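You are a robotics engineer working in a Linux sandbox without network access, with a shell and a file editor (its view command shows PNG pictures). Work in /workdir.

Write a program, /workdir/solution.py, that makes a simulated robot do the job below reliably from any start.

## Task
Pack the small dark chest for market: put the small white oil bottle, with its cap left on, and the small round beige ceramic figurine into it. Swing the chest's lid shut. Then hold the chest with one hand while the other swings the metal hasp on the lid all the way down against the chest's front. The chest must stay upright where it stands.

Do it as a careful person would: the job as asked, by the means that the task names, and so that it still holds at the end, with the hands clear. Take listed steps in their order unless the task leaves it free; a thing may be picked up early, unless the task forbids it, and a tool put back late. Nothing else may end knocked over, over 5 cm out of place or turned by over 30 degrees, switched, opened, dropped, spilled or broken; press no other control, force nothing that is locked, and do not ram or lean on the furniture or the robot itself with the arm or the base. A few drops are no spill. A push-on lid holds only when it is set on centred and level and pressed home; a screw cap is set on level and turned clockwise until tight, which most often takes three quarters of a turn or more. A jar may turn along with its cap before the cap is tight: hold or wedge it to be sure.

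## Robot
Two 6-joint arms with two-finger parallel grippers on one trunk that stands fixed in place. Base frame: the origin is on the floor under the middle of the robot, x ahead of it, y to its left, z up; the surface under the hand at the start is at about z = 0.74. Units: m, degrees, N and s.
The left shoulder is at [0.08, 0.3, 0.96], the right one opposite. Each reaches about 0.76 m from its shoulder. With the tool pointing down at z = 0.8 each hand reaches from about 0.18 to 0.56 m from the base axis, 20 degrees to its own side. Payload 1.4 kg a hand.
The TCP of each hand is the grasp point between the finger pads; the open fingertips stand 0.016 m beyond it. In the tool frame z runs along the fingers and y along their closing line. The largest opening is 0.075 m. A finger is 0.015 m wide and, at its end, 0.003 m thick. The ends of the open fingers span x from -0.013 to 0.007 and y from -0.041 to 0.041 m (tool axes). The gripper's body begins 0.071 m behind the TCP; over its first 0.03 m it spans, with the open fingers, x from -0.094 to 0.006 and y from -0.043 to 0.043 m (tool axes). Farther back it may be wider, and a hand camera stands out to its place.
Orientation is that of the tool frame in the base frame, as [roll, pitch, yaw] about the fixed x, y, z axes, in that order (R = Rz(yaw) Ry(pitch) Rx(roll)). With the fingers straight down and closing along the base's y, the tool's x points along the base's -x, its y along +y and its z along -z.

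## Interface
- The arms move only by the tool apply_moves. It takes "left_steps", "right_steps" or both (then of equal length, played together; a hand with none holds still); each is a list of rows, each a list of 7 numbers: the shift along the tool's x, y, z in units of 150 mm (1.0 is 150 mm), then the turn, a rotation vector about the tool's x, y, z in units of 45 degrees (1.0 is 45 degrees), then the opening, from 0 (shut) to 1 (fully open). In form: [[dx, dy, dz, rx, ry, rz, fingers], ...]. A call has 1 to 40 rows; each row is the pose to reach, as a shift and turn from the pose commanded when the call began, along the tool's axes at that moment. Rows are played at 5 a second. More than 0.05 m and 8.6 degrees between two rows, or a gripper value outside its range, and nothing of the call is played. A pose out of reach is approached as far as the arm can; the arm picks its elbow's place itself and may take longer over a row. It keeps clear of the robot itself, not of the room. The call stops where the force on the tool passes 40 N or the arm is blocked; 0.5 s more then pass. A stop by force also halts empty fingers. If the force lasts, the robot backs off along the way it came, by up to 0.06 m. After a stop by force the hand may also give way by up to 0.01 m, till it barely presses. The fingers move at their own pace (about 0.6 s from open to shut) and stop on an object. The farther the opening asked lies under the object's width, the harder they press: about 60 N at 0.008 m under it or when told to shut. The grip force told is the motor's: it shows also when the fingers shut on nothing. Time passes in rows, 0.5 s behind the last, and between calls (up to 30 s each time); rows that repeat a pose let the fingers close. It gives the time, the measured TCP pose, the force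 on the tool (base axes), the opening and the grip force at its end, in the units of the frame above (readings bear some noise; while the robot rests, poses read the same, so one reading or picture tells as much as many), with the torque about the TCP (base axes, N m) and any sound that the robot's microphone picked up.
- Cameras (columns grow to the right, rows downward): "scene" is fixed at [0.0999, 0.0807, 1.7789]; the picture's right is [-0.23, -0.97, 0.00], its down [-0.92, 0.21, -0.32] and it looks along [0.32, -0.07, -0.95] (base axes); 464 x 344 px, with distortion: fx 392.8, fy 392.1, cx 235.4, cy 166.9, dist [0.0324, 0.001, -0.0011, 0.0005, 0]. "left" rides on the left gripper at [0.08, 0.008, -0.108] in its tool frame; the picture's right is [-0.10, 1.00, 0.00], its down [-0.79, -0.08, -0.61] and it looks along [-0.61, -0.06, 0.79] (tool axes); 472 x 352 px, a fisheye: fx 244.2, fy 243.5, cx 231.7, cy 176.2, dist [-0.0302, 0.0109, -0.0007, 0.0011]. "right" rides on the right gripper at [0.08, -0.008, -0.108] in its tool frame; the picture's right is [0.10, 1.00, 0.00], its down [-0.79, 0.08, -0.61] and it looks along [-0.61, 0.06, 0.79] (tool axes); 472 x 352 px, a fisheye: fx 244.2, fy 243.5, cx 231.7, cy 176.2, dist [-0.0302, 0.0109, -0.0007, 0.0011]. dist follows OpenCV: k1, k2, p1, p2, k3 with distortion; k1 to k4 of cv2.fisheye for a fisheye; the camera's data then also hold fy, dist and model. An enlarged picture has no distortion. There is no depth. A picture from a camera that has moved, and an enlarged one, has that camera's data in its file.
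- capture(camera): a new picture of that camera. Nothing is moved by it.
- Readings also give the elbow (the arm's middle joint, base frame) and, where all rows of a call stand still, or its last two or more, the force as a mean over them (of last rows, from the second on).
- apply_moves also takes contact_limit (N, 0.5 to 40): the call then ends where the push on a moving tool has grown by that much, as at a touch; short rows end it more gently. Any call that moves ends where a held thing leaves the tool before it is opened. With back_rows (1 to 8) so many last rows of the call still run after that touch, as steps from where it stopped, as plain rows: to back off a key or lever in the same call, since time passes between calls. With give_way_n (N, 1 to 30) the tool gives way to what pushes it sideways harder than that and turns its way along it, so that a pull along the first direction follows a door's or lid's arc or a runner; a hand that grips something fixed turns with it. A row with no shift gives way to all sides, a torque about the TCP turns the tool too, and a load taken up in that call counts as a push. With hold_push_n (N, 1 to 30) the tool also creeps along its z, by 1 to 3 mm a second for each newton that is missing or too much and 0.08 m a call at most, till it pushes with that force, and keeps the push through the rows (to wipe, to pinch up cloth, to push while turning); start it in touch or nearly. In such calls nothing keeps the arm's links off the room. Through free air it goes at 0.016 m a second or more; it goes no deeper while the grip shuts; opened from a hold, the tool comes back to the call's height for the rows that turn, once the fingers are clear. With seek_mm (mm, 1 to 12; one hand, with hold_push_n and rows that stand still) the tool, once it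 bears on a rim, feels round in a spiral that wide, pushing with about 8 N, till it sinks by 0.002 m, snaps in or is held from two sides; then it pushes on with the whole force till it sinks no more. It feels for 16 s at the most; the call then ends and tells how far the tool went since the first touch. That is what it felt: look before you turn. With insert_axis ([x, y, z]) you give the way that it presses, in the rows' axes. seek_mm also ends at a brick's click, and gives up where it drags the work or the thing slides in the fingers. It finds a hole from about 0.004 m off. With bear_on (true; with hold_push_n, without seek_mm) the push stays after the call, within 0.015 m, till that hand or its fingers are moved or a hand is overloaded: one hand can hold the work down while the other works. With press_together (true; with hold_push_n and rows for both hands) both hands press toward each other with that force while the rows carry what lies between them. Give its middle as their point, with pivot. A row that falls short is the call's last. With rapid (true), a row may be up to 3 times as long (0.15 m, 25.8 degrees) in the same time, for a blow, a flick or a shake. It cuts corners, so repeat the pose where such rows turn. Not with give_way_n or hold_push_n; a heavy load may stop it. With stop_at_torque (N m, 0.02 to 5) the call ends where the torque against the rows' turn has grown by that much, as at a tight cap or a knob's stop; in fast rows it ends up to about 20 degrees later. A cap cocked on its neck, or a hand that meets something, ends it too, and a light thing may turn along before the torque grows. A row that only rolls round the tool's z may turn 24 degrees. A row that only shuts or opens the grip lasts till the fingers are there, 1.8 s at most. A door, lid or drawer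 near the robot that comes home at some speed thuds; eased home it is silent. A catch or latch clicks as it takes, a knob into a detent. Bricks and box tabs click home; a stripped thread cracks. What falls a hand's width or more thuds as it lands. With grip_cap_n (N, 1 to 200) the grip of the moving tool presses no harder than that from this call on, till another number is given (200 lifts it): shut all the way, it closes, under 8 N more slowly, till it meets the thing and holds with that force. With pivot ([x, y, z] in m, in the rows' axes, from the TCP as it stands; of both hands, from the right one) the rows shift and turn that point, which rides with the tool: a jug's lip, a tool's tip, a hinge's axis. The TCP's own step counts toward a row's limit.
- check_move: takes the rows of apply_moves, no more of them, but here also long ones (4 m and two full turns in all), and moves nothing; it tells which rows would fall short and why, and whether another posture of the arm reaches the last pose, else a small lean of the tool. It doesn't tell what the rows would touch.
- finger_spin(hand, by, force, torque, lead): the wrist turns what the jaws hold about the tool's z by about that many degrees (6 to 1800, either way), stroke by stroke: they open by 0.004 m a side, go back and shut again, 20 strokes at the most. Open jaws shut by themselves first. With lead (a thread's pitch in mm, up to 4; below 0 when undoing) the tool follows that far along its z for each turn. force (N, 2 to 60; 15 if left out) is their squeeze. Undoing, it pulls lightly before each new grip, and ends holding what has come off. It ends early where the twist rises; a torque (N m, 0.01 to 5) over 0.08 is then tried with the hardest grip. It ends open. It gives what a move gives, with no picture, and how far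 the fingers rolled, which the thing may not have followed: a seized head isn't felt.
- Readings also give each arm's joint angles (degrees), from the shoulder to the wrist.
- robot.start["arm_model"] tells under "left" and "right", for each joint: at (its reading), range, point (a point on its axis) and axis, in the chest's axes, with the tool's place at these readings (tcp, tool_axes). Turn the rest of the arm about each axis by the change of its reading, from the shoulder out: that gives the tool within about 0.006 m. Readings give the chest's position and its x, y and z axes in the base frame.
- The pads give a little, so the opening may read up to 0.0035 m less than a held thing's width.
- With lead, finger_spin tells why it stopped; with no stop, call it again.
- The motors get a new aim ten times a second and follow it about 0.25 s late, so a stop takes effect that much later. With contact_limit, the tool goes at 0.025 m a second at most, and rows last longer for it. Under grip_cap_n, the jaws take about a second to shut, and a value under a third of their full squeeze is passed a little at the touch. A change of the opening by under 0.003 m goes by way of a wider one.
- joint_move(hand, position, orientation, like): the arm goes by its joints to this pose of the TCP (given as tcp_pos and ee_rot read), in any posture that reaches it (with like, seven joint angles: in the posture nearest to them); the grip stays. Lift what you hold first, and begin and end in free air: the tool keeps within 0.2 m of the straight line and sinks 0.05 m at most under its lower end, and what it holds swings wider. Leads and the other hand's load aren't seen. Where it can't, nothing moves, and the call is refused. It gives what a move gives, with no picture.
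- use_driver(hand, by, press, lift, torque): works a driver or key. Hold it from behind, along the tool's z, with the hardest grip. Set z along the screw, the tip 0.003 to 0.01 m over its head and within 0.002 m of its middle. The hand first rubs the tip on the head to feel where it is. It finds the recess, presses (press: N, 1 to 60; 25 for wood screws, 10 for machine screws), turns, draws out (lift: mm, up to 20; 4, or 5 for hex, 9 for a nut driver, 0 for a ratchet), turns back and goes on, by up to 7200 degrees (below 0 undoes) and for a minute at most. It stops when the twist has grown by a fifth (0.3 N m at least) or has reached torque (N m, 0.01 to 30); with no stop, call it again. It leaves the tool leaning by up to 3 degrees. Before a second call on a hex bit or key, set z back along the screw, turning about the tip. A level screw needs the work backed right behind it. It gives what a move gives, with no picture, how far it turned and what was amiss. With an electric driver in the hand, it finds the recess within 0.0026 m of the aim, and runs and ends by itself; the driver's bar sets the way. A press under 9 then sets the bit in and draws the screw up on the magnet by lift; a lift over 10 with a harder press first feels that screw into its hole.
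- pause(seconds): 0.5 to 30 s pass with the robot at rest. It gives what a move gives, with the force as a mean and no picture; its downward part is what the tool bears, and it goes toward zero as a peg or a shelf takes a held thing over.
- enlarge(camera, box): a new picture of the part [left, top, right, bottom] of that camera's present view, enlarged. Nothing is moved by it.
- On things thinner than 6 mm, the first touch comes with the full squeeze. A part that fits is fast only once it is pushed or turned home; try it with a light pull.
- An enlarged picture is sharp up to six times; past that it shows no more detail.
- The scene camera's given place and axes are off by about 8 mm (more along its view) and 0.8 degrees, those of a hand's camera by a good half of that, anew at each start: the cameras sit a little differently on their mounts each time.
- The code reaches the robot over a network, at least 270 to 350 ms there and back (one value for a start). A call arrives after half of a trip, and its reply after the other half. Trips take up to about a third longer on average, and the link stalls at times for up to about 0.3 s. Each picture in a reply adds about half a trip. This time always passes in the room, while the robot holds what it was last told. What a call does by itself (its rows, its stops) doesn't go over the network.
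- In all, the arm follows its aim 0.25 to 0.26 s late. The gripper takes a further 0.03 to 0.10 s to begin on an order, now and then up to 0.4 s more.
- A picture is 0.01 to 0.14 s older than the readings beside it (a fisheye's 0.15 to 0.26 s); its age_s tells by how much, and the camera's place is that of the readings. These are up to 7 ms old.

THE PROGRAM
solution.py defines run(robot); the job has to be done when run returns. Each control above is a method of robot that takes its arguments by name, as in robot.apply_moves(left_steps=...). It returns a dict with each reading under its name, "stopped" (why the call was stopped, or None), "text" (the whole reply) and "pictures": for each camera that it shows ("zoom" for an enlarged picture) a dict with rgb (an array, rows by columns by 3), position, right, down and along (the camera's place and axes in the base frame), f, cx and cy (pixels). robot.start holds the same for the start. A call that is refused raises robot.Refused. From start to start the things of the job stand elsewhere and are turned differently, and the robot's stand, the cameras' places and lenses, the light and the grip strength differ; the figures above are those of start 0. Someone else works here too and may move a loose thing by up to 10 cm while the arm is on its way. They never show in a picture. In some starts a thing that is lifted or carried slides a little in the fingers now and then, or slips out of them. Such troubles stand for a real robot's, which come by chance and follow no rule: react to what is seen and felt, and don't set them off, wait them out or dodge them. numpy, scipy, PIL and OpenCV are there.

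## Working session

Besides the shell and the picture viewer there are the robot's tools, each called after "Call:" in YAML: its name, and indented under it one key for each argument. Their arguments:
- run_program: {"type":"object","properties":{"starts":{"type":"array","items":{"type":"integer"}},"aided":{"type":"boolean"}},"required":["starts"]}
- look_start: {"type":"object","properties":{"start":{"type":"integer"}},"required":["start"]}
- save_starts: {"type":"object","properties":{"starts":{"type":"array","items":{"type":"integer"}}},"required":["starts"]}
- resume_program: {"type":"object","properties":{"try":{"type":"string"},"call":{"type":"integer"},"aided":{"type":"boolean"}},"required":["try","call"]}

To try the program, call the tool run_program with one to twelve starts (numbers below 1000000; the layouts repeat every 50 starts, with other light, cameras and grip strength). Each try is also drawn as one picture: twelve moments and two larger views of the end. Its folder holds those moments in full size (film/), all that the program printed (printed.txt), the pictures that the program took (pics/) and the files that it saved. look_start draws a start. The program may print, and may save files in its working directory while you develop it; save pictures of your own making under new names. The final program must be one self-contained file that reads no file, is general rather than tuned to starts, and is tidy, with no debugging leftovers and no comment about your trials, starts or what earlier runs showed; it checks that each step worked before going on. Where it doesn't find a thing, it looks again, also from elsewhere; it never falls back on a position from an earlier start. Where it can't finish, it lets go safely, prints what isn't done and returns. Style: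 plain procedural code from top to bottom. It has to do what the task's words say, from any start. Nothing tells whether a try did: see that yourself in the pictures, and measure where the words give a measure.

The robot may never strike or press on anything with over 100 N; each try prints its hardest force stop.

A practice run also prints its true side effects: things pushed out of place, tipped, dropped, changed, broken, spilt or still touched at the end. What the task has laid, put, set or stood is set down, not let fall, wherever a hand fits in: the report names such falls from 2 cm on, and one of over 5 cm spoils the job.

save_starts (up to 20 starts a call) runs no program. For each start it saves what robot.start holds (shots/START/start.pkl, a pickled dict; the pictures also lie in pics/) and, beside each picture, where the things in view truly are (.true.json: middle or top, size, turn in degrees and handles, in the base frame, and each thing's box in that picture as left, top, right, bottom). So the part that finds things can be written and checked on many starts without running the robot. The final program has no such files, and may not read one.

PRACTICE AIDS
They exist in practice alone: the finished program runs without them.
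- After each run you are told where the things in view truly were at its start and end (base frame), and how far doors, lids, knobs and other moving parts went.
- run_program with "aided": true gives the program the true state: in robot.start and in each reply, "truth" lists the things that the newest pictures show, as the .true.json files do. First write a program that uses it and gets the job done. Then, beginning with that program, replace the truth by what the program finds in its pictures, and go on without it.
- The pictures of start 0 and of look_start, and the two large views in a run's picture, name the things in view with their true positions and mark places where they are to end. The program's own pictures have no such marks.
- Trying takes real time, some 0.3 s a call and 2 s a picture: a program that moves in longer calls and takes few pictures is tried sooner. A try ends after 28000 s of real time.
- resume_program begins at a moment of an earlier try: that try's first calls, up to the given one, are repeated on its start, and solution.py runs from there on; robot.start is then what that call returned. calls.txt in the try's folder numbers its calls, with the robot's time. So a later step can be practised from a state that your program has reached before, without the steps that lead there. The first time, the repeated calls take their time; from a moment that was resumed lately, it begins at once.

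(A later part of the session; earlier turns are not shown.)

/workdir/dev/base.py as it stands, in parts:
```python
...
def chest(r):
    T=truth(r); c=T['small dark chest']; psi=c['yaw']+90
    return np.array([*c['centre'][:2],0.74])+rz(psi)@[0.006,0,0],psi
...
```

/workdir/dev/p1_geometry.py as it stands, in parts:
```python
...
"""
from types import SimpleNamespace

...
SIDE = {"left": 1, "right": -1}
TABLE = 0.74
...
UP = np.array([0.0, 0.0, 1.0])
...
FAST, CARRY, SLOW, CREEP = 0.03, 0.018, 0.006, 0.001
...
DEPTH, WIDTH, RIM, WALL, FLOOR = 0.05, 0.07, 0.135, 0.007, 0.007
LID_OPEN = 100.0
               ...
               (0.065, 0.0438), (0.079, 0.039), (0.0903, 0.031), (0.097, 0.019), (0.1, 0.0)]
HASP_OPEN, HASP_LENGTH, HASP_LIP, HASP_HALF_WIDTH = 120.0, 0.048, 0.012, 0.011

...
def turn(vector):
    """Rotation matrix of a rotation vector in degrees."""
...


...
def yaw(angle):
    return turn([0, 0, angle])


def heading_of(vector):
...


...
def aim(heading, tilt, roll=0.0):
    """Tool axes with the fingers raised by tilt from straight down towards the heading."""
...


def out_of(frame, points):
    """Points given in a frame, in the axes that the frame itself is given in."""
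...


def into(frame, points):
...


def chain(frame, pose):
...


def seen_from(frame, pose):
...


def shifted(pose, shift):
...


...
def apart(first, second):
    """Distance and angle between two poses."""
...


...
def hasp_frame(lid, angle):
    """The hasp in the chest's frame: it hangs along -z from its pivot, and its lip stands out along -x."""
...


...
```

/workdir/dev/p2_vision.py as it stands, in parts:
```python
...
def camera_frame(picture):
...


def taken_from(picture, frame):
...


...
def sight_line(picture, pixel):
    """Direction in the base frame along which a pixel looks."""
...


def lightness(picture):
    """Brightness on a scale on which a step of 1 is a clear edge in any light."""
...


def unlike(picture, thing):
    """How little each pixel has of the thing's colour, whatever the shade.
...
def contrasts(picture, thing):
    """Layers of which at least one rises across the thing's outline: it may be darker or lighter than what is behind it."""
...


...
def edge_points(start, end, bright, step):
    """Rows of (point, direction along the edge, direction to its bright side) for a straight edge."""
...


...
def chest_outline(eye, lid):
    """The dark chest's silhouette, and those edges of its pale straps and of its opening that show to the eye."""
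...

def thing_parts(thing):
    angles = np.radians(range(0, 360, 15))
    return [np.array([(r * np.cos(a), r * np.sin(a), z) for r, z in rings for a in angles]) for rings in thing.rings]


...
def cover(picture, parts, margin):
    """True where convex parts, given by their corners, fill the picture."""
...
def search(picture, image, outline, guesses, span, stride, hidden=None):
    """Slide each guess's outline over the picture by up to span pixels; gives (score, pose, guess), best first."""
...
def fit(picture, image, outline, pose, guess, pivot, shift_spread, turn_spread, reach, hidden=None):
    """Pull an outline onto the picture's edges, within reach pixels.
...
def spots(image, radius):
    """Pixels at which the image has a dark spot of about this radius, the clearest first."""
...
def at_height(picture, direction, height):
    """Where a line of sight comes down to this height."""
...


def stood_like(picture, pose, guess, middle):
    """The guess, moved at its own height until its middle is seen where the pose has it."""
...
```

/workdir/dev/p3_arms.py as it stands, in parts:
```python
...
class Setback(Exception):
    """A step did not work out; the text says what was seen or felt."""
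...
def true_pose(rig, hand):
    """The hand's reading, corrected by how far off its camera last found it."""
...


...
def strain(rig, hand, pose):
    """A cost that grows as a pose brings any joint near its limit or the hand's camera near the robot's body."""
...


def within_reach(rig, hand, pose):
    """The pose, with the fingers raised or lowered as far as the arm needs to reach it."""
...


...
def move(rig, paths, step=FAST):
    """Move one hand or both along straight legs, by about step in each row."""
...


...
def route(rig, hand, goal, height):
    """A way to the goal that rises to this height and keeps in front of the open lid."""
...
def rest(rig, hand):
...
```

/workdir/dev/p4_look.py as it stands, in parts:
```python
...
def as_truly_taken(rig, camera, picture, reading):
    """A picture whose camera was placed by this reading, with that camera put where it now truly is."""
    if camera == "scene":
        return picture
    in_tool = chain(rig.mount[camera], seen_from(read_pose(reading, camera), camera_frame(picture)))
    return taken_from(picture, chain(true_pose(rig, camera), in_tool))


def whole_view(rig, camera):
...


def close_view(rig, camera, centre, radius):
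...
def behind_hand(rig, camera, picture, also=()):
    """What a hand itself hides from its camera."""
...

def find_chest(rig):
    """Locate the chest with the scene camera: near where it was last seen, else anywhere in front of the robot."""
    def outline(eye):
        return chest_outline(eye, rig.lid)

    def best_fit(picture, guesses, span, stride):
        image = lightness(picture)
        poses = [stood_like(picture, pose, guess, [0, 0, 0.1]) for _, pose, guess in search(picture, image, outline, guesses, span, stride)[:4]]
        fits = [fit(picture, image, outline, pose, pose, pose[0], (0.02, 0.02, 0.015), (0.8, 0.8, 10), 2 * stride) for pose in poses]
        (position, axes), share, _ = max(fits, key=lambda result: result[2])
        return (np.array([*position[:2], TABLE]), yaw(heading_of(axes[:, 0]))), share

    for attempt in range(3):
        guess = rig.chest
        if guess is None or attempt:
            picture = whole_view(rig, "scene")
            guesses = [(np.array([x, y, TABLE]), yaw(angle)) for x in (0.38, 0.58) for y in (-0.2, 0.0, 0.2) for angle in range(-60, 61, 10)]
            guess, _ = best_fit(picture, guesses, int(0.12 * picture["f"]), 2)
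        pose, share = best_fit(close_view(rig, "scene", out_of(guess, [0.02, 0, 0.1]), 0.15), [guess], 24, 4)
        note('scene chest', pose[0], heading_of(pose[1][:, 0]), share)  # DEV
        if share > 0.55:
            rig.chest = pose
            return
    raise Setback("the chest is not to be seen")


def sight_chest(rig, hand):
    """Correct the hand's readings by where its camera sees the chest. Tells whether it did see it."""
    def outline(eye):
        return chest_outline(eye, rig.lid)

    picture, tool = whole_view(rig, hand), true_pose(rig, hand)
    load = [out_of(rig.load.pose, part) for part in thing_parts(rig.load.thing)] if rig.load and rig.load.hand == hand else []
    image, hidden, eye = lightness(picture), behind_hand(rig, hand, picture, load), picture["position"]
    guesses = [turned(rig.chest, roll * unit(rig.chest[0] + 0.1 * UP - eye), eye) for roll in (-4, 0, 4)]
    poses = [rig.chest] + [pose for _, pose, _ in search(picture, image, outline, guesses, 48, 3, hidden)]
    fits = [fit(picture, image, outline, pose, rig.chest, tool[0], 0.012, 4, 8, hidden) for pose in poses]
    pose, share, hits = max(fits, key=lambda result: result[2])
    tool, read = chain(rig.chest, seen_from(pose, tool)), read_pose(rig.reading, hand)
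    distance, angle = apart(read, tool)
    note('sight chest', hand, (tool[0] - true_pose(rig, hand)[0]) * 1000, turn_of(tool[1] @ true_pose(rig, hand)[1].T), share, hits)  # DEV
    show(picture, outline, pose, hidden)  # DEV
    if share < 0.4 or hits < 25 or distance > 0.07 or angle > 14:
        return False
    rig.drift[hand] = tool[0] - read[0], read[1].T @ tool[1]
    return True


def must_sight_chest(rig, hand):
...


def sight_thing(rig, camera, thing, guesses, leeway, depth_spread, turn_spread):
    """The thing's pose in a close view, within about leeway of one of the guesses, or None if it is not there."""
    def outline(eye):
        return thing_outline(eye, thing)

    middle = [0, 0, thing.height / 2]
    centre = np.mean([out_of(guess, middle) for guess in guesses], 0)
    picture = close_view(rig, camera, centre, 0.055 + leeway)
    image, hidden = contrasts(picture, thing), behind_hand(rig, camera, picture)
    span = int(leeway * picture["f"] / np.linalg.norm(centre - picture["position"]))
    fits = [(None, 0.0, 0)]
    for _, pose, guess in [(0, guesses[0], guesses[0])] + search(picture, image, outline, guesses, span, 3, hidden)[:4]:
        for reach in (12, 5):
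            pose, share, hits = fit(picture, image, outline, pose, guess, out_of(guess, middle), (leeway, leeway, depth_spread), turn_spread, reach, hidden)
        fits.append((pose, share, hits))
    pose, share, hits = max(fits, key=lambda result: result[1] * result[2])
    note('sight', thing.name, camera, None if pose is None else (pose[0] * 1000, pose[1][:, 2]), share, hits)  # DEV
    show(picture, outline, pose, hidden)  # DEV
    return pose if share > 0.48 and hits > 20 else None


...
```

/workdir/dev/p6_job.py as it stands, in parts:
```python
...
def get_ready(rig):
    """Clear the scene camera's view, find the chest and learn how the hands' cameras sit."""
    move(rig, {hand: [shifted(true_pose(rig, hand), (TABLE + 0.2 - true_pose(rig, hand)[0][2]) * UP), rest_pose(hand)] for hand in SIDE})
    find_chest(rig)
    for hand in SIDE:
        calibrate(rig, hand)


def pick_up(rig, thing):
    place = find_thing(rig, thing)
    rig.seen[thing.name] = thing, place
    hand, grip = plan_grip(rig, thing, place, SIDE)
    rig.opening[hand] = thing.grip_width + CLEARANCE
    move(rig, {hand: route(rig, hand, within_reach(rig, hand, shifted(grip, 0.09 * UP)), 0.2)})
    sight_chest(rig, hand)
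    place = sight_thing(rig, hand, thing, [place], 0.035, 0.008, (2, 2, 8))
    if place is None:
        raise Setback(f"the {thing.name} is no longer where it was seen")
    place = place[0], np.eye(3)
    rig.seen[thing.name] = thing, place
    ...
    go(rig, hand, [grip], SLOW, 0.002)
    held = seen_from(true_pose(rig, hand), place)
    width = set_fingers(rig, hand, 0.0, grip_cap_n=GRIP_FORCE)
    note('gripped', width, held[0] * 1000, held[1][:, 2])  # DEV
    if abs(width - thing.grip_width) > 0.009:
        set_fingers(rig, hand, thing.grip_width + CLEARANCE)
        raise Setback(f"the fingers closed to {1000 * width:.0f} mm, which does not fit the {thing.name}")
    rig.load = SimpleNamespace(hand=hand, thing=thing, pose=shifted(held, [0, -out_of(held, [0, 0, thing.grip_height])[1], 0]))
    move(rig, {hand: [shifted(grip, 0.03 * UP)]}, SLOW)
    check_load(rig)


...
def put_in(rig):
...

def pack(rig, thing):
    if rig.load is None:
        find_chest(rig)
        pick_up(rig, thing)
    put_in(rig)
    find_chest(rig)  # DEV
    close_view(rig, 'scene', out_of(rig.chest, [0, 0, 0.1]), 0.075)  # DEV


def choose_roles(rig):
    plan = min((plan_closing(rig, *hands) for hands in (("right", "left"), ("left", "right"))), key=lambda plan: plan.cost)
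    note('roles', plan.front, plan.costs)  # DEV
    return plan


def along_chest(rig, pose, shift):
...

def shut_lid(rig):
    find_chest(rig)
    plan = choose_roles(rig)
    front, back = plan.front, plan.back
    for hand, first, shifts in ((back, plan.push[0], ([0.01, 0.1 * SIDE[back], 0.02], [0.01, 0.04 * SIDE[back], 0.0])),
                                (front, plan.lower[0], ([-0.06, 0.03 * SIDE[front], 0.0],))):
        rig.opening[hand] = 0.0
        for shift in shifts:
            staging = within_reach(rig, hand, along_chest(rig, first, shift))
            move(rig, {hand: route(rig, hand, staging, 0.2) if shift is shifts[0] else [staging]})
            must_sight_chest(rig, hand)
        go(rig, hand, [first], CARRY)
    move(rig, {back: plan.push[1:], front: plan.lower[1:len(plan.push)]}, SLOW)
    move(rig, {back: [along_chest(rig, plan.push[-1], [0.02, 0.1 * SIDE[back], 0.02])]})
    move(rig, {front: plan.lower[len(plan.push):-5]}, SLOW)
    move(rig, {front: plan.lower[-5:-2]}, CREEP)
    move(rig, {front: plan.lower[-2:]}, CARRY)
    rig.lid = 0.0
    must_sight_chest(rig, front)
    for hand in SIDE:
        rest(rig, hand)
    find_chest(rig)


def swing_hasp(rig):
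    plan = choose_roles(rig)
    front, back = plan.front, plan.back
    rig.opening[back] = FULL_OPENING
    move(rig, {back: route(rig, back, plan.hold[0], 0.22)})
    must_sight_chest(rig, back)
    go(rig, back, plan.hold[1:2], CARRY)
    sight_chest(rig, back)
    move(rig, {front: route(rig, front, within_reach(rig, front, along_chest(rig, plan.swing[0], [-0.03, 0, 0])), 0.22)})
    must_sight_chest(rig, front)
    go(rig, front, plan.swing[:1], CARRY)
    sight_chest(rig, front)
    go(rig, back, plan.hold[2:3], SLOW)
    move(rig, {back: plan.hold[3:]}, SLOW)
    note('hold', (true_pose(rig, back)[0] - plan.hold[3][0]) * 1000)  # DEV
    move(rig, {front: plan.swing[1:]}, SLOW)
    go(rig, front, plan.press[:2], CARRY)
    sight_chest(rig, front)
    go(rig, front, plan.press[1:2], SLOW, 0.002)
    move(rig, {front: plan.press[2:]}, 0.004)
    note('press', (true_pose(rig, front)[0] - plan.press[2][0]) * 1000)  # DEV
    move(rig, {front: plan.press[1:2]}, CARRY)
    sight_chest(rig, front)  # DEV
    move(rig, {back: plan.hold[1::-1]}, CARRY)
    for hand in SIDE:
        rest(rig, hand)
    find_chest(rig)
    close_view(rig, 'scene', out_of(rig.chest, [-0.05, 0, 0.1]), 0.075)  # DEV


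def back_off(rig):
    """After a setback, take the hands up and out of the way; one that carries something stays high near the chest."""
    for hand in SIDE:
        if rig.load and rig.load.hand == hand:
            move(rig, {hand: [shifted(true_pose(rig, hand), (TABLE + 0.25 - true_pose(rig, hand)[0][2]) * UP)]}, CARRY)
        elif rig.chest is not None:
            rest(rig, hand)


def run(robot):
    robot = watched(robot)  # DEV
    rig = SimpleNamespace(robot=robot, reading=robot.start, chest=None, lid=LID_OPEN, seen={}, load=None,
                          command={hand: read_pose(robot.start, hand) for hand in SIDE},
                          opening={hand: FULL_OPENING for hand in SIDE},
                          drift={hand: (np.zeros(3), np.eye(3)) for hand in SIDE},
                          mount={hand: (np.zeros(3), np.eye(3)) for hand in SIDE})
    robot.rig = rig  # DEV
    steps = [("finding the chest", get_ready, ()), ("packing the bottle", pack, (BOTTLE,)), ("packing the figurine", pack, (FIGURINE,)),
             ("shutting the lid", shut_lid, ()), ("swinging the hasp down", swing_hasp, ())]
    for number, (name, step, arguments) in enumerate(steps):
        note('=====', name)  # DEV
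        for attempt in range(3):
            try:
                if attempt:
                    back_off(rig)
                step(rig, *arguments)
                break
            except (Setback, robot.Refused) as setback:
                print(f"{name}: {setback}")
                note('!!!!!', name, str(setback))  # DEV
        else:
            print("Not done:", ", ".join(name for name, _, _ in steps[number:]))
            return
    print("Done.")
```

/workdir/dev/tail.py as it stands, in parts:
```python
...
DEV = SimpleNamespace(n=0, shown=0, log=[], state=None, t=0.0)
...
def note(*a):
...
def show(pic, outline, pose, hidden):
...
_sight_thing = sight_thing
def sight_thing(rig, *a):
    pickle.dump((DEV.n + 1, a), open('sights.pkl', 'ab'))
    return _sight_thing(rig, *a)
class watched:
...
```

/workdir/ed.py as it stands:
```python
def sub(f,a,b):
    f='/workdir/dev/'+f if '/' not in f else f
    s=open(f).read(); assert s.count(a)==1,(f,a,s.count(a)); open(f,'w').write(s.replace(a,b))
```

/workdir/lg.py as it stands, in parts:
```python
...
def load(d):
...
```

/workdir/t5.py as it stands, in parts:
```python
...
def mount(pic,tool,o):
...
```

View /tmp/m.png

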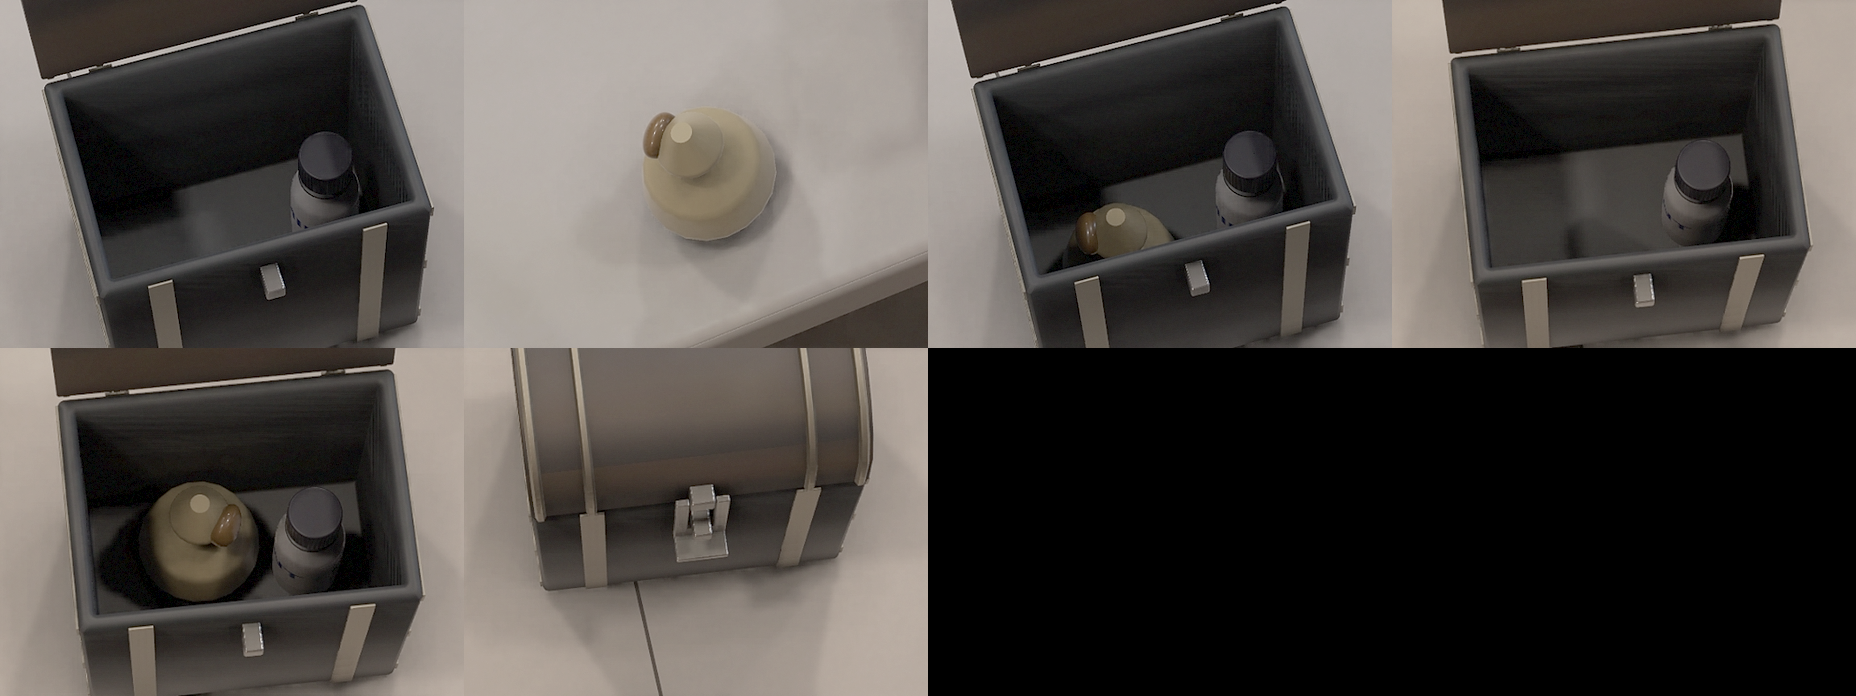

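```bash
cd /workdir; python3 - <<'EOF'
from ed import sub
sub('p2_vision.py','''def thing_parts(thing):''','''def hasp_outline(eye):
    """The long sides of the hasp's plate and the rim of its lip."""
    corners = [(-0.001, HASP_HALF_WIDTH, -0.006), (-0.001, HASP_HALF_WIDTH, -HASP_LENGTH), (-HASP_LIP, HASP_HALF_WIDTH, -HASP_LENGTH)]
    rows = edge_points(corners[2], np.multiply(corners[2], [1, -1, 1]), (1, 0, 1), 0.001)
    for side in (1, -1):
        for start, end in zip(corners, corners[1:]):
            rows += edge_points(np.multiply(start, [1, side, 1]), np.multiply(end, [1, side, 1]), (0, -side, 0), 0.003)
    return np.array(rows)


def thing_parts(thing):''')
sub('p4_look.py','''    if camera == "scene":
        return picture
    in_tool''','''    if camera == "scene":
        return taken_from(picture, chain(rig.mount[camera], camera_frame(picture)))
    in_tool''')
s=open('dev/p4_look.py').read()
a=s.index('def find_chest'); b=s.index('def sight_chest')
s=s[:a]+'''def find_chest(rig):
    """Locate the chest and its lid with the scene camera: near where it was last seen, else anywhere in front of the robot.

    The chest stands level on the table, so how far it seems not to is put down to the camera's mount.
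    """
    def best_fit(picture, guesses, lids, span, stride):
        image, fits = lightness(picture), []
        for lid in lids:
            outline = partial(chest_outline, lid=lid)
            for _, pose, guess in search(picture, image, outline, guesses, span, stride)[:4]:
                pose = stood_like(picture, pose, guess, [0, 0, 0.1])
                fits.append((*fit(picture, image, outline, pose, pose, pose[0], (0.02, 0.02, 0.015), (0.8, 0.8, 10), 2 * stride), lid))
        note('lids', [(f[3], f[1], f[2]) for f in fits[::len(fits) // len(lids)]])  # DEV
        pose, share, _, lid = max(fits, key=lambda result: result[1] * result[2])
        return pose, (np.array([*pose[0][:2], TABLE]), yaw(heading_of(pose[1][:, 0]))), share, lid

    for attempt in range(3):
        guess = rig.chest
        if guess is None or attempt:
            picture = whole_view(rig, "scene")
            guesses = [(np.array([x, y, TABLE]), yaw(angle)) for x in (0.38, 0.58) for y in (-0.2, 0.0, 0.2) for angle in range(-60, 61, 10)]
            guess = best_fit(picture, guesses, {rig.lid, LID_OPEN}, int(0.12 * picture["f"]), 2)[1]
        picture = close_view(rig, "scene", out_of(guess, [0.02, 0, 0.1]), 0.15)
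        seen, level, share, lid = best_fit(picture, [guess], (LID_OPEN, 90, 80, 70, 0), 24, 4)
        note('scene chest', level[0] * 1000, heading_of(level[1][:, 0]), share, lid)  # DEV
        if share > 0.62:
            rig.chest, rig.lid, rig.mount["scene"] = level, lid, chain(level, seen_from(seen, rig.mount["scene"]))
            return
    raise Setback("the chest is not to be seen")


def hasp_angle(rig):
    """How far the hasp on the shut lid stands off the chest's front, as the scene camera sees it."""
    picture = close_view(rig, "scene", out_of(rig.chest, [-DEPTH, 0, 0.12]), 0.075)
    image, angles = lightness(picture), np.arange(0, HASP_OPEN + 1, 1.5)
    scores = [search(picture, np.dstack([image, -image]), hasp_outline, [chain(rig.chest, hasp_frame(0, angle))], 2, 2)[0][0] for angle in angles]
    note('hasp', angles[np.argmax(scores)], np.array(scores[:12]), max(scores[12:]))  # DEV
    show(picture, hasp_outline, chain(rig.chest, hasp_frame(0, angles[np.argmax(scores)])), None)  # DEV
    return angles[np.argmax(scores)]


'''+s[b:]
a=s.index('def sight_thing')
s=s[:a]+'''def sight_thing(rig, camera, thing, guesses, leeway, depth_spread, turn_spread, inside=False):
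    """The thing's pose in a close view, within about leeway of one of the guesses, or None if it is not there.

    Inside the chest, only what shows through its opening counts.
    """
    outline, middle = partial(thing_outline, thing=thing), [0, 0, thing.height / 2]
    centre = np.mean([out_of(guess, middle) for guess in guesses], 0)
    picture = close_view(rig, camera, centre, 0.055 + leeway)
    image, hidden = contrasts(picture, thing), behind_hand(rig, camera, picture)
    if inside:
        rim = [(x, y, RIM) for x in np.linspace(-1, 1, 5) * (DEPTH - WALL - 0.002) for y in np.linspace(-1, 1, 5) * (WIDTH - WALL - 0.002)]
        hidden |= ~cover(picture, [out_of(rig.chest, rim)], 0)
    span = int(leeway * picture["f"] / np.linalg.norm(centre - picture["position"]))
    fits = []
    for _, pose, guess in [(0, guesses[0], guesses[0])] + search(picture, image, outline, guesses, span, 3, hidden)[:4]:
        for reach in (12, 5):
            pose, share, hits = fit(picture, image, outline, pose, guess, out_of(guess, middle), (leeway, leeway, depth_spread), turn_spread, reach, hidden)
        fits.append((pose, share, hits))
    pose, share, hits = max(fits, key=lambda result: result[1] * result[2])
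    note('sight', thing.name, camera, (pose[0] * 1000, pose[1][:, 2]), share, hits, 'inside' if inside else '')  # DEV
    show(picture, outline, pose, hidden)  # DEV
    return pose if share > 0.48 and hits > 18 else None


def resting_poses(thing, mark_at):
    """The ways in which the thing can rest, upright first; mark_at tells where its coloured mark is if that is at a given height."""
    lying = [(thing.lying[0] * UP, yaw(angle) @ turn([0, thing.lying[1], 0])) for angle in range(0, 360, 20)]
    marks = [(pose, out_of(pose, thing.mark[1] * UP)) for pose in [(np.zeros(3), np.eye(3))] + lying]
    return [shifted(pose, mark_at(mark[2]) - mark) for pose, mark in marks]


def is_inside(rig, pose):
    return bool(np.all(abs(into(rig.chest, pose[0])[:2]) < [DEPTH, WIDTH]))


def look_inside(rig, camera, thing):
    """The thing's pose in the open chest as one camera sees it, or None."""
    guesses = resting_poses(thing, lambda height: out_of(rig.chest, [0, 0, FLOOR + height]))
    pose = sight_thing(rig, camera, thing, guesses[:1], 0.05, 0.003, 3, inside=True)
    return pose or sight_thing(rig, camera, thing, guesses[1:], 0.05, 0.005, (5, 5, 8), inside=True)


def look_for(rig, camera, thing):
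    """The thing's pose on the table as one camera sees it, or None."""
    picture = whole_view(rig, camera)
    distance = picture["position"][2] - TABLE - thing.mark[1]
    checked = 0
    for pixel in spots(unlike(picture, thing), thing.mark[0] * picture["f"] / distance):
        guesses = resting_poses(thing, lambda height: at_height(picture, sight_line(picture, pixel), TABLE + height))
        if 0.2 < guesses[0][0][0] < 0.8 and apart(guesses[0], rig.chest)[0] < 0.45 and not is_inside(rig, guesses[0]) and checked < 6:
            checked += 1
            pose = sight_thing(rig, camera, thing, guesses, 0.02, 0.012, (1, 1, 8))
            if pose:
                return shifted(pose, (TABLE - min(out_of(pose, np.vstack(thing_parts(thing)))[:, 2])) * UP)
    return None


def find_thing(rig, thing):
    """Look for the thing with the scene camera, then with the hands' cameras from a few places; once lifted, it may be in the chest."""
    def look(camera):
        return (thing.name in rig.lifted and look_inside(rig, camera, thing)) or look_for(rig, camera, thing)

    pose = look("scene")
    for hand, place, heading in [(hand, (x, y * side, 0.22), -turn_in * side) for x, y, turn_in in ((-0.1, 0.17, 0), (-0.01, 0.0, 80), (0.0, 0.26, 0))
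                                 for hand, side in SIDE.items()]:
        if pose:
            break
        view = within_reach(rig, hand, chain(rig.chest, (np.array(place), aim(heading, 0))))
        if strain(rig, hand, view) < 0.5:
            move(rig, {hand: route(rig, hand, view, 0.22)})
            sight_chest(rig, hand)
            pose = look(hand)
            rest(rig, hand)
    if not pose:
        raise Setback(f"the {thing.name} is not to be seen")
    rig.seen[thing.name] = thing, pose
    return pose
'''
s=s.replace('''    if camera == "scene":
        return None
    opening''','''    if camera == "scene":
        return cover(picture, [], 0)
    opening''').replace('''    def outline(eye):
        return chest_outline(eye, rig.lid)

    picture, tool = whole_view(rig, hand), true_pose(rig, hand)''','''    outline, picture, tool = partial(chest_outline, lid=rig.lid), whole_view(rig, hand), true_pose(rig, hand)''')
open('dev/p4_look.py','w').write(s)
sub('p1_geometry.py','from types import','from functools import partial\nfrom types import')
sub('p6_job.py','''def pick_up(rig, thing):
    place = find_thing(rig, thing)
    rig.seen[thing.name] = thing, place
''','''def pick_up(rig, thing, place):
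''')
sub('p6_job.py','''    move(rig, {hand: [shifted(grip, 0.03 * UP)]}, SLOW)
''','''    rig.lifted.add(thing.name)
    move(rig, {hand: [shifted(grip, 0.03 * UP)]}, SLOW)
''')
s=open('dev/p6_job.py').read()
a=s.index('def pack('); b=s.index('def choose_roles')
s=s[:a]+'''def pack(rig, thing):
    if rig.load is None:
        find_chest(rig)
        place = find_thing(rig, thing)
        if is_inside(rig, place):
            return
        pick_up(rig, thing, place)
    put_in(rig)
    find_chest(rig)
    if not is_inside(rig, find_thing(rig, thing)):
        raise Setback(f"the {thing.name} is not in the chest")
    look_for(rig, "scene", thing)  # DEV


'''+s[b:]
s=s.replace('''def shut_lid(rig):
    find_chest(rig)
''','''def shut_lid(rig):
    find_chest(rig)
    if rig.lid == 0:
        return
''').replace('''    rig.lid = 0.0
    must_sight_chest(rig, front)
    for hand in SIDE:
        rest(rig, hand)
    find_chest(rig)
''','''    for hand in SIDE:
        rest(rig, hand)
    find_chest(rig)
    if rig.lid:
        raise Setback("the lid is still open")
''').replace('''def swing_hasp(rig):
''','''def swing_hasp(rig):
    find_chest(rig)
    if hasp_angle(rig) < HASP_DOWN:
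        return
    rig.opening = dict.fromkeys(SIDE, 0.0)
''').replace('''    close_view(rig, 'scene', out_of(rig.chest, [-0.05, 0, 0.1]), 0.075)  # DEV
''','''    if hasp_angle(rig) >= HASP_DOWN:
        raise Setback("the hasp still stands off the chest's front")
''').replace("seen={}, load=None,","seen={}, lifted=set(), load=None,").replace("mount={hand: (np.zeros(3), np.eye(3)) for hand in SIDE})","mount={camera: (np.zeros(3), np.eye(3)) for camera in (*SIDE, \"scene\")})")
s=s.replace('''        if rig.load and rig.load.hand == hand:
            move(rig, {hand: [shifted(true_pose(rig, hand), (TABLE + 0.25 - true_pose(rig, hand)[0][2]) * UP)]}, CARRY)
        elif rig.chest is not None:
            rest(rig, hand)
''','''        tool = true_pose(rig, hand)
        if rig.load and rig.load.hand == hand:
            move(rig, {hand: [within_reach(rig, hand, shifted(tool, (TABLE + 0.25 - tool[0][2]) * UP))]}, CARRY)
        elif rig.chest is not None:
            if tool[1][2, 2] > -0.6 and strain(rig, hand, chain(tool, (-0.04 * UP, np.eye(3)))) < 0.5:
                move(rig, {hand: [chain(tool, (-0.04 * UP, np.eye(3)))]}, CARRY)
            rest(rig, hand)
''')
open('dev/p6_job.py','w').write(s)
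sub('p1_geometry.py','HASP_OPEN, HASP_LENGTH, HASP_LIP, HASP_HALF_WIDTH = 120.0,','HASP_OPEN, HASP_DOWN, HASP_LENGTH, HASP_LIP, HASP_HALF_WIDTH = 120.0, 4.0,')
sub('tail.py','''def sight_thing(rig, *a):
    pickle.dump((DEV.n + 1, a), open('sights.pkl', 'ab'))
    return _sight_thing(rig, *a)''','''def sight_thing(rig, *a, **k):
    pickle.dump((DEV.n + 1, a, k), open('sights.pkl', 'ab'))
    return _sight_thing(rig, *a, **k)''')
EOF
python3 build.py
cat > sm.sh <<'EOF'
#!/bin/bash
# short summary of runs: sm.sh PREFIX [extra regex]
for d in $(ls -d /workdir/runs/$1_start* | sort -V); do echo "## $(basename $d) $(tail -1 $d/printed.txt)"; grep -E "!!!!!|SOUND|STOP|release|hasp [0-9.]+ \[| hold | press ${2:+|$2}" $d/notes.txt | cut -c1-150 | sed 's/ tilt 0//g'; grep 'TRUTH.*chest' $d/notes.txt | sed 's/ bottle.*//;s/TRUTH chest//;s/ tilt 0//;s/ 740.0//;s/ t[0-9]* */:/' | tr '\n' ';' | cut -c1-330; echo; done
EOF
chmod +x sm.sh
```

```text
1136 lines
```

Call:
run_program:
  starts: [1,2,5,6]
  aided: true

```text
start 1: the program ran to its end; ended at 351 s after 139 calls; force stops 0; side effects: none; picture: runs/016_start1/film.png
truly, at the start (base frame, m): cream hen figurine middle [0.496, 0.332, 0.777], turned -31.0 degrees; small dark chest middle [0.423, 0.13, 0.807], turned -92.0 degrees; small oil bottle middle [0.482, -0.052, 0.781], turned -90.0 degrees; chest lid middle [0.507, 0.127, 0.922], turned to 100.0 degrees (shut 0.0, open 100.0); chest hasp middle [0.529, 0.127, 1.0], turned to 120.0 degrees (shut 0.0, open 120.0); front end fondant slice middle [0.46, 0.735, 0.784], turned -90.0 degrees; lid middle [0.482, -0.052, 0.818], turned -90.0 degrees; second fondant slice middle [0.5, 0.735, 0.784], turned -90.0 degrees; green plastic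 board middle [0.54, 0.735, 0.746], turned -90.0 degrees; marker pen middle [0.68, -0.152, 0.749], turned -82.0 degrees
truly, at the end (base frame, m): small dark chest middle [0.415, 0.131, 0.807], turned -92.0 degrees; chest lid middle [0.42, 0.131, 0.896], turned to -0.0 degrees (shut 0.0, open 100.0); chest hasp middle [0.365, 0.133, 0.854], turned to -0.0 degrees (shut 0.0, open 120.0); front end fondant slice middle [0.46, 0.735, 0.784], turned -90.0 degrees; second fondant slice middle [0.5, 0.735, 0.784], turned -90.0 degrees; kitchen scale middle [0.49, -0.735, 0.749], turned -90.0 degrees; green plastic board middle [0.54, 0.735, 0.746], turned -90.0 degrees
truly, parts that move: chest lid turns from 0 (shut) to 100 (open) degrees: 100 at the start, -0 to 100 on the way, -0 at the end; chest hasp turns from 0 (shut) to 120 (open) degrees: 120 at the start, -0 to 120 on the way, -0 at the end; taped carton front flap turns from 0 (shut) to 150 (open) degrees: -0 at the start, -0 to -0 on the way, -0 at the end
Done.

start 2: the program ran to its end; ended at 201 s after 73 calls; force stops 0; side effects: none; picture: runs/016_start2/film.png
truly, at the start (base frame, m): cream hen figurine middle [0.466, 0.138, 0.777], turned 156.0 degrees; small dark chest middle [0.405, -0.05, 0.807], turned -90.0 degrees; small oil bottle middle [0.371, -0.22, 0.781], turned -90.0 degrees; chest lid middle [0.489, -0.05, 0.922], turned to 100.0 degrees (shut 0.0, open 100.0); chest hasp middle [0.511, -0.05, 1.0], turned to 120.0 degrees (shut 0.0, open 120.0); lid middle [0.371, -0.22, 0.818], turned -90.0 degrees; marker pen middle [0.569, -0.32, 0.749], turned -82.0 degrees; wire bow middle [0.648, 0.25, 0.75], turned -90.0 degrees; front end fondant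 slice middle [0.41, 0.685, 0.784], turned -90.0 degrees; second fondant slice middle [0.45, 0.685, 0.784], turned -90.0 degrees; third fondant slice middle [0.49, 0.685, 0.784], turned -90.0 degrees; rear end fondant slice middle [0.53, 0.685, 0.784], turned -90.0 degrees; green plastic board middle [0.49, 0.685, 0.746], turned -90.0 degrees
truly, at the end (base frame, m): cream hen figurine middle [0.526, 0.309, 0.762], turned 159.0 degrees; small dark chest middle [0.405, -0.05, 0.807], turned -90.0 degrees; small oil bottle middle [0.411, -0.08, 0.788], turned -12.0 degrees; chest lid middle [0.489, -0.05, 0.922], turned to 100.0 degrees (shut 0.0, open 100.0); chest hasp middle [0.511, -0.05, 1.0], turned to 120.0 degrees (shut 0.0, open 120.0); lid middle [0.411, -0.08, 0.825], turned -12.0 degrees; wire bow middle [0.648, 0.25, 0.75], turned -90.0 degrees; marker pen middle [0.569, -0.32, 0.749], turned -82.0 degrees; kitchen scale middle [0.44, -0.785, 0.749], turned -90.0 degrees
truly, parts that move: chest lid turns from 0 (shut) to 100 (open) degrees: 100 at the start, 100 to 100 on the way, 100 at the end; chest hasp turns from 0 (shut) to 120 (open) degrees: 120 at the start, 120 to 120 on the way, 120 at the end
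packing the figurine: the figurine is no longer where it was seen
packing the figurine: a move ended early: stopped in row 8 (left hand): the held thing left the tool; the commanded pose is now the measured one
packing the figurine: the figurine has slipped out of the fingers
Not done: packing the figurine, shutting the lid, swinging the hasp down

start 5: the program ran to its end; ended at 340 s after 131 calls; force stops 0; side effects: none; picture: runs/016_start5/film.png
truly, at the start (base frame, m): cream hen figurine middle [0.52, 0.105, 0.777], turned 90.0 degrees; small dark chest middle [0.489, -0.015, 0.807], turned -97.0 degrees; small oil bottle middle [0.453, -0.17, 0.781], turned -90.0 degrees; chest lid middle [0.573, -0.026, 0.922], turned to 100.0 degrees (shut 0.0, open 100.0); chest hasp middle [0.594, -0.029, 1.0], turned to 120.0 degrees (shut 0.0, open 120.0); lid middle [0.453, -0.17, 0.818], turned -90.0 degrees; wire bow middle [0.598, 0.3, 0.75], turned -90.0 degrees; marker pen middle [0.651, -0.27, 0.749], turned -82.0 degrees; top wax paper sheet middle [0.664, -0.593, 0.741]; middle wax paper sheet middle [0.663, -0.595, 0.741]; bottom wax paper sheet middle [0.662, -0.597, 0.74]
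truly, at the end (base frame, m): small dark chest middle [0.489, -0.015, 0.807], turned -97.0 degrees; chest lid middle [0.495, -0.016, 0.896], turned to -0.0 degrees (shut 0.0, open 100.0); chest hasp middle [0.44, -0.009, 0.854], turned to -0.0 degrees (shut 0.0, open 120.0); kitchen scale middle [0.39, -0.735, 0.749], turned -90.0 degrees
truly, parts that move: chest lid turns from 0 (shut) to 100 (open) degrees: 100 at the start, -0 to 100 on the way, -0 at the end; chest hasp turns from 0 (shut) to 120 (open) degrees: 120 at the start, -0 to 120 on the way, -0 at the end; opened carton front flap turns from 0 (shut) to 150 (open) degrees: -0 at the start, -0 to -0 on the way, -0 at the end; opened carton left flap turns from 0 (shut) to 150 (open) degrees: -0 at the start, -0 to -0 on the way, -0 at the end; kitchen scale tare button slides from 0 (shut) to 2 (open) mm: -0 at the start, -0 to -0 on the way, -0 at the end; opened carton right flap turns from 0 (shut) to 150 (open) degrees: -0 at the start, -0 to -0 on the way, -0 at the end; opened carton torn flap turns from 0 (shut) to 150 (open) degrees: -0 at the start, -0 to -0 on the way, -0 at the end
Done.

start 6: the program ran to its end; ended at 72 s after 24 calls; force stops 0; side effects: none; picture: runs/016_start6/film.png
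truly, at the start (base frame, m): cream hen figurine middle [0.628, 0.117, 0.777], turned -89.0 degrees; small dark chest middle [0.431, 0.038, 0.807], turned -132.0 degrees; small oil bottle middle [0.384, -0.086, 0.781], turned -135.0 degrees; chest lid middle [0.493, -0.019, 0.922], turned to 100.0 degrees (shut 0.0, open 100.0); chest hasp middle [0.509, -0.034, 1.0], turned to 120.0 degrees (shut 0.0, open 120.0); marker pen middle [0.453, -0.296, 0.749], turned -127.0 degrees; lid middle [0.384, -0.086, 0.818], turned -135.0 degrees; opened carton front flap middle [0.569, -0.545, 0.985], turned to -0.0 degrees (shut 0.0, open 150.0); opened carton left flap middle [0.636, -0.521, 0.989], turned to -0.0 degrees (shut 0.0, open 150.0); opened fondant carton middle [0.643, -0.612, 0.863], turned -132.0 degrees; top wax paper sheet middle [0.227, -0.641, 0.741]; opened carton right flap middle [0.6, -0.66, 0.989], turned to -0.0 degrees (shut 0.0, open 150.0)
truly, at the end (base frame, m): cream hen figurine middle [0.628, 0.117, 0.777], turned -89.0 degrees; small dark chest middle [0.431, 0.038, 0.807], turned -132.0 degrees; small oil bottle middle [0.384, -0.086, 0.781], turned -135.0 degrees; chest lid middle [0.493, -0.019, 0.922], turned to 100.0 degrees (shut 0.0, open 100.0); chest hasp middle [0.509, -0.034, 1.0], turned to 120.0 degrees (shut 0.0, open 120.0); kitchen scale middle [-0.067, -0.548, 0.749], turned -135.0 degrees; kitchen scale tare button middle [-0.16, -0.533, 0.759], slid to -0.0 (shut 0.0, open 0.002); bottom wax paper sheet middle [0.223, -0.643, 0.74]; middle wax paper sheet middle [0.225, -0.642, 0.741]; top wax paper sheet middle [0.227, -0.641, 0.741]; marker pen middle [0.453, -0.296, 0.749], turned -127.0 degrees; lid middle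 [0.384, -0.086, 0.818], turned -135.0 degrees
truly, parts that move: chest lid turns from 0 (shut) to 100 (open) degrees: 100 at the start, 100 to 100 on the way, 100 at the end; chest hasp turns from 0 (shut) to 120 (open) degrees: 120 at the start, 120 to 120 on the way, 120 at the end; opened carton front flap turns from 0 (shut) to 150 (open) degrees: -0 at the start, -0 to -0 on the way, -0 at the end; opened carton left flap turns from 0 (shut) to 150 (open) degrees: -0 at the start, -0 to -0 on the way, -0 at the end; opened carton right flap turns from 0 (shut) to 150 (open) degrees: -0 at the start, -0 to -0 on the way, -0 at the end; kitchen scale tare button slides from 0 (shut) to 2 (open) mm: -0 at the start, -0 to -0 on the way, -0 at the end
packing the bottle: a move ended early: the right hand does not reach that far
packing the bottle: a move ended early: the right hand does not reach that far
packing the bottle: a move ended early: the right hand does not reach that far
Not done: packing the bottle, packing the figurine, shutting the lid, swinging the hasp down
```

```bash
cd /workdir; ls; ls runs | tail -20; cat dev/sm.sh; wc -l dev/p*.py
```

```text
body.pkl
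build.py
dev
ed.py
g1.py
g2.py
g3.py
g4.py
g5.py
g6.py
hand_fits.pkl
lg.py
mont.py
pics
runs
shots
sm.sh
solution.py
start0
t1.py
t10.py
t11.py
t12.py
t13.py
t14.py
t15.py
t16.py
t17.py
t2.py
t3.py
t4.py
t5.py
t6.py
t7.py
t8.py
t9.py
tab.py
thing_views.pkl
v1.py
006_start0
007_start2
008_start2
009_start2
010_start11
010_start13
010_start39
010_start7
011_start0
012_start0
013_start1
014_start0
015_start1
015_start2
015_start3
015_start4
016_start1
016_start2
016_start5
016_start6
  147 dev/p1_geometry.py
  256 dev/p2_vision.py
  143 dev/p3_arms.py
  202 dev/p4_look.py
  140 dev/p5_plan.py
  200 dev/p6_job.py
 1088 totalcat: dev/sm.sh: No such file or directory
```

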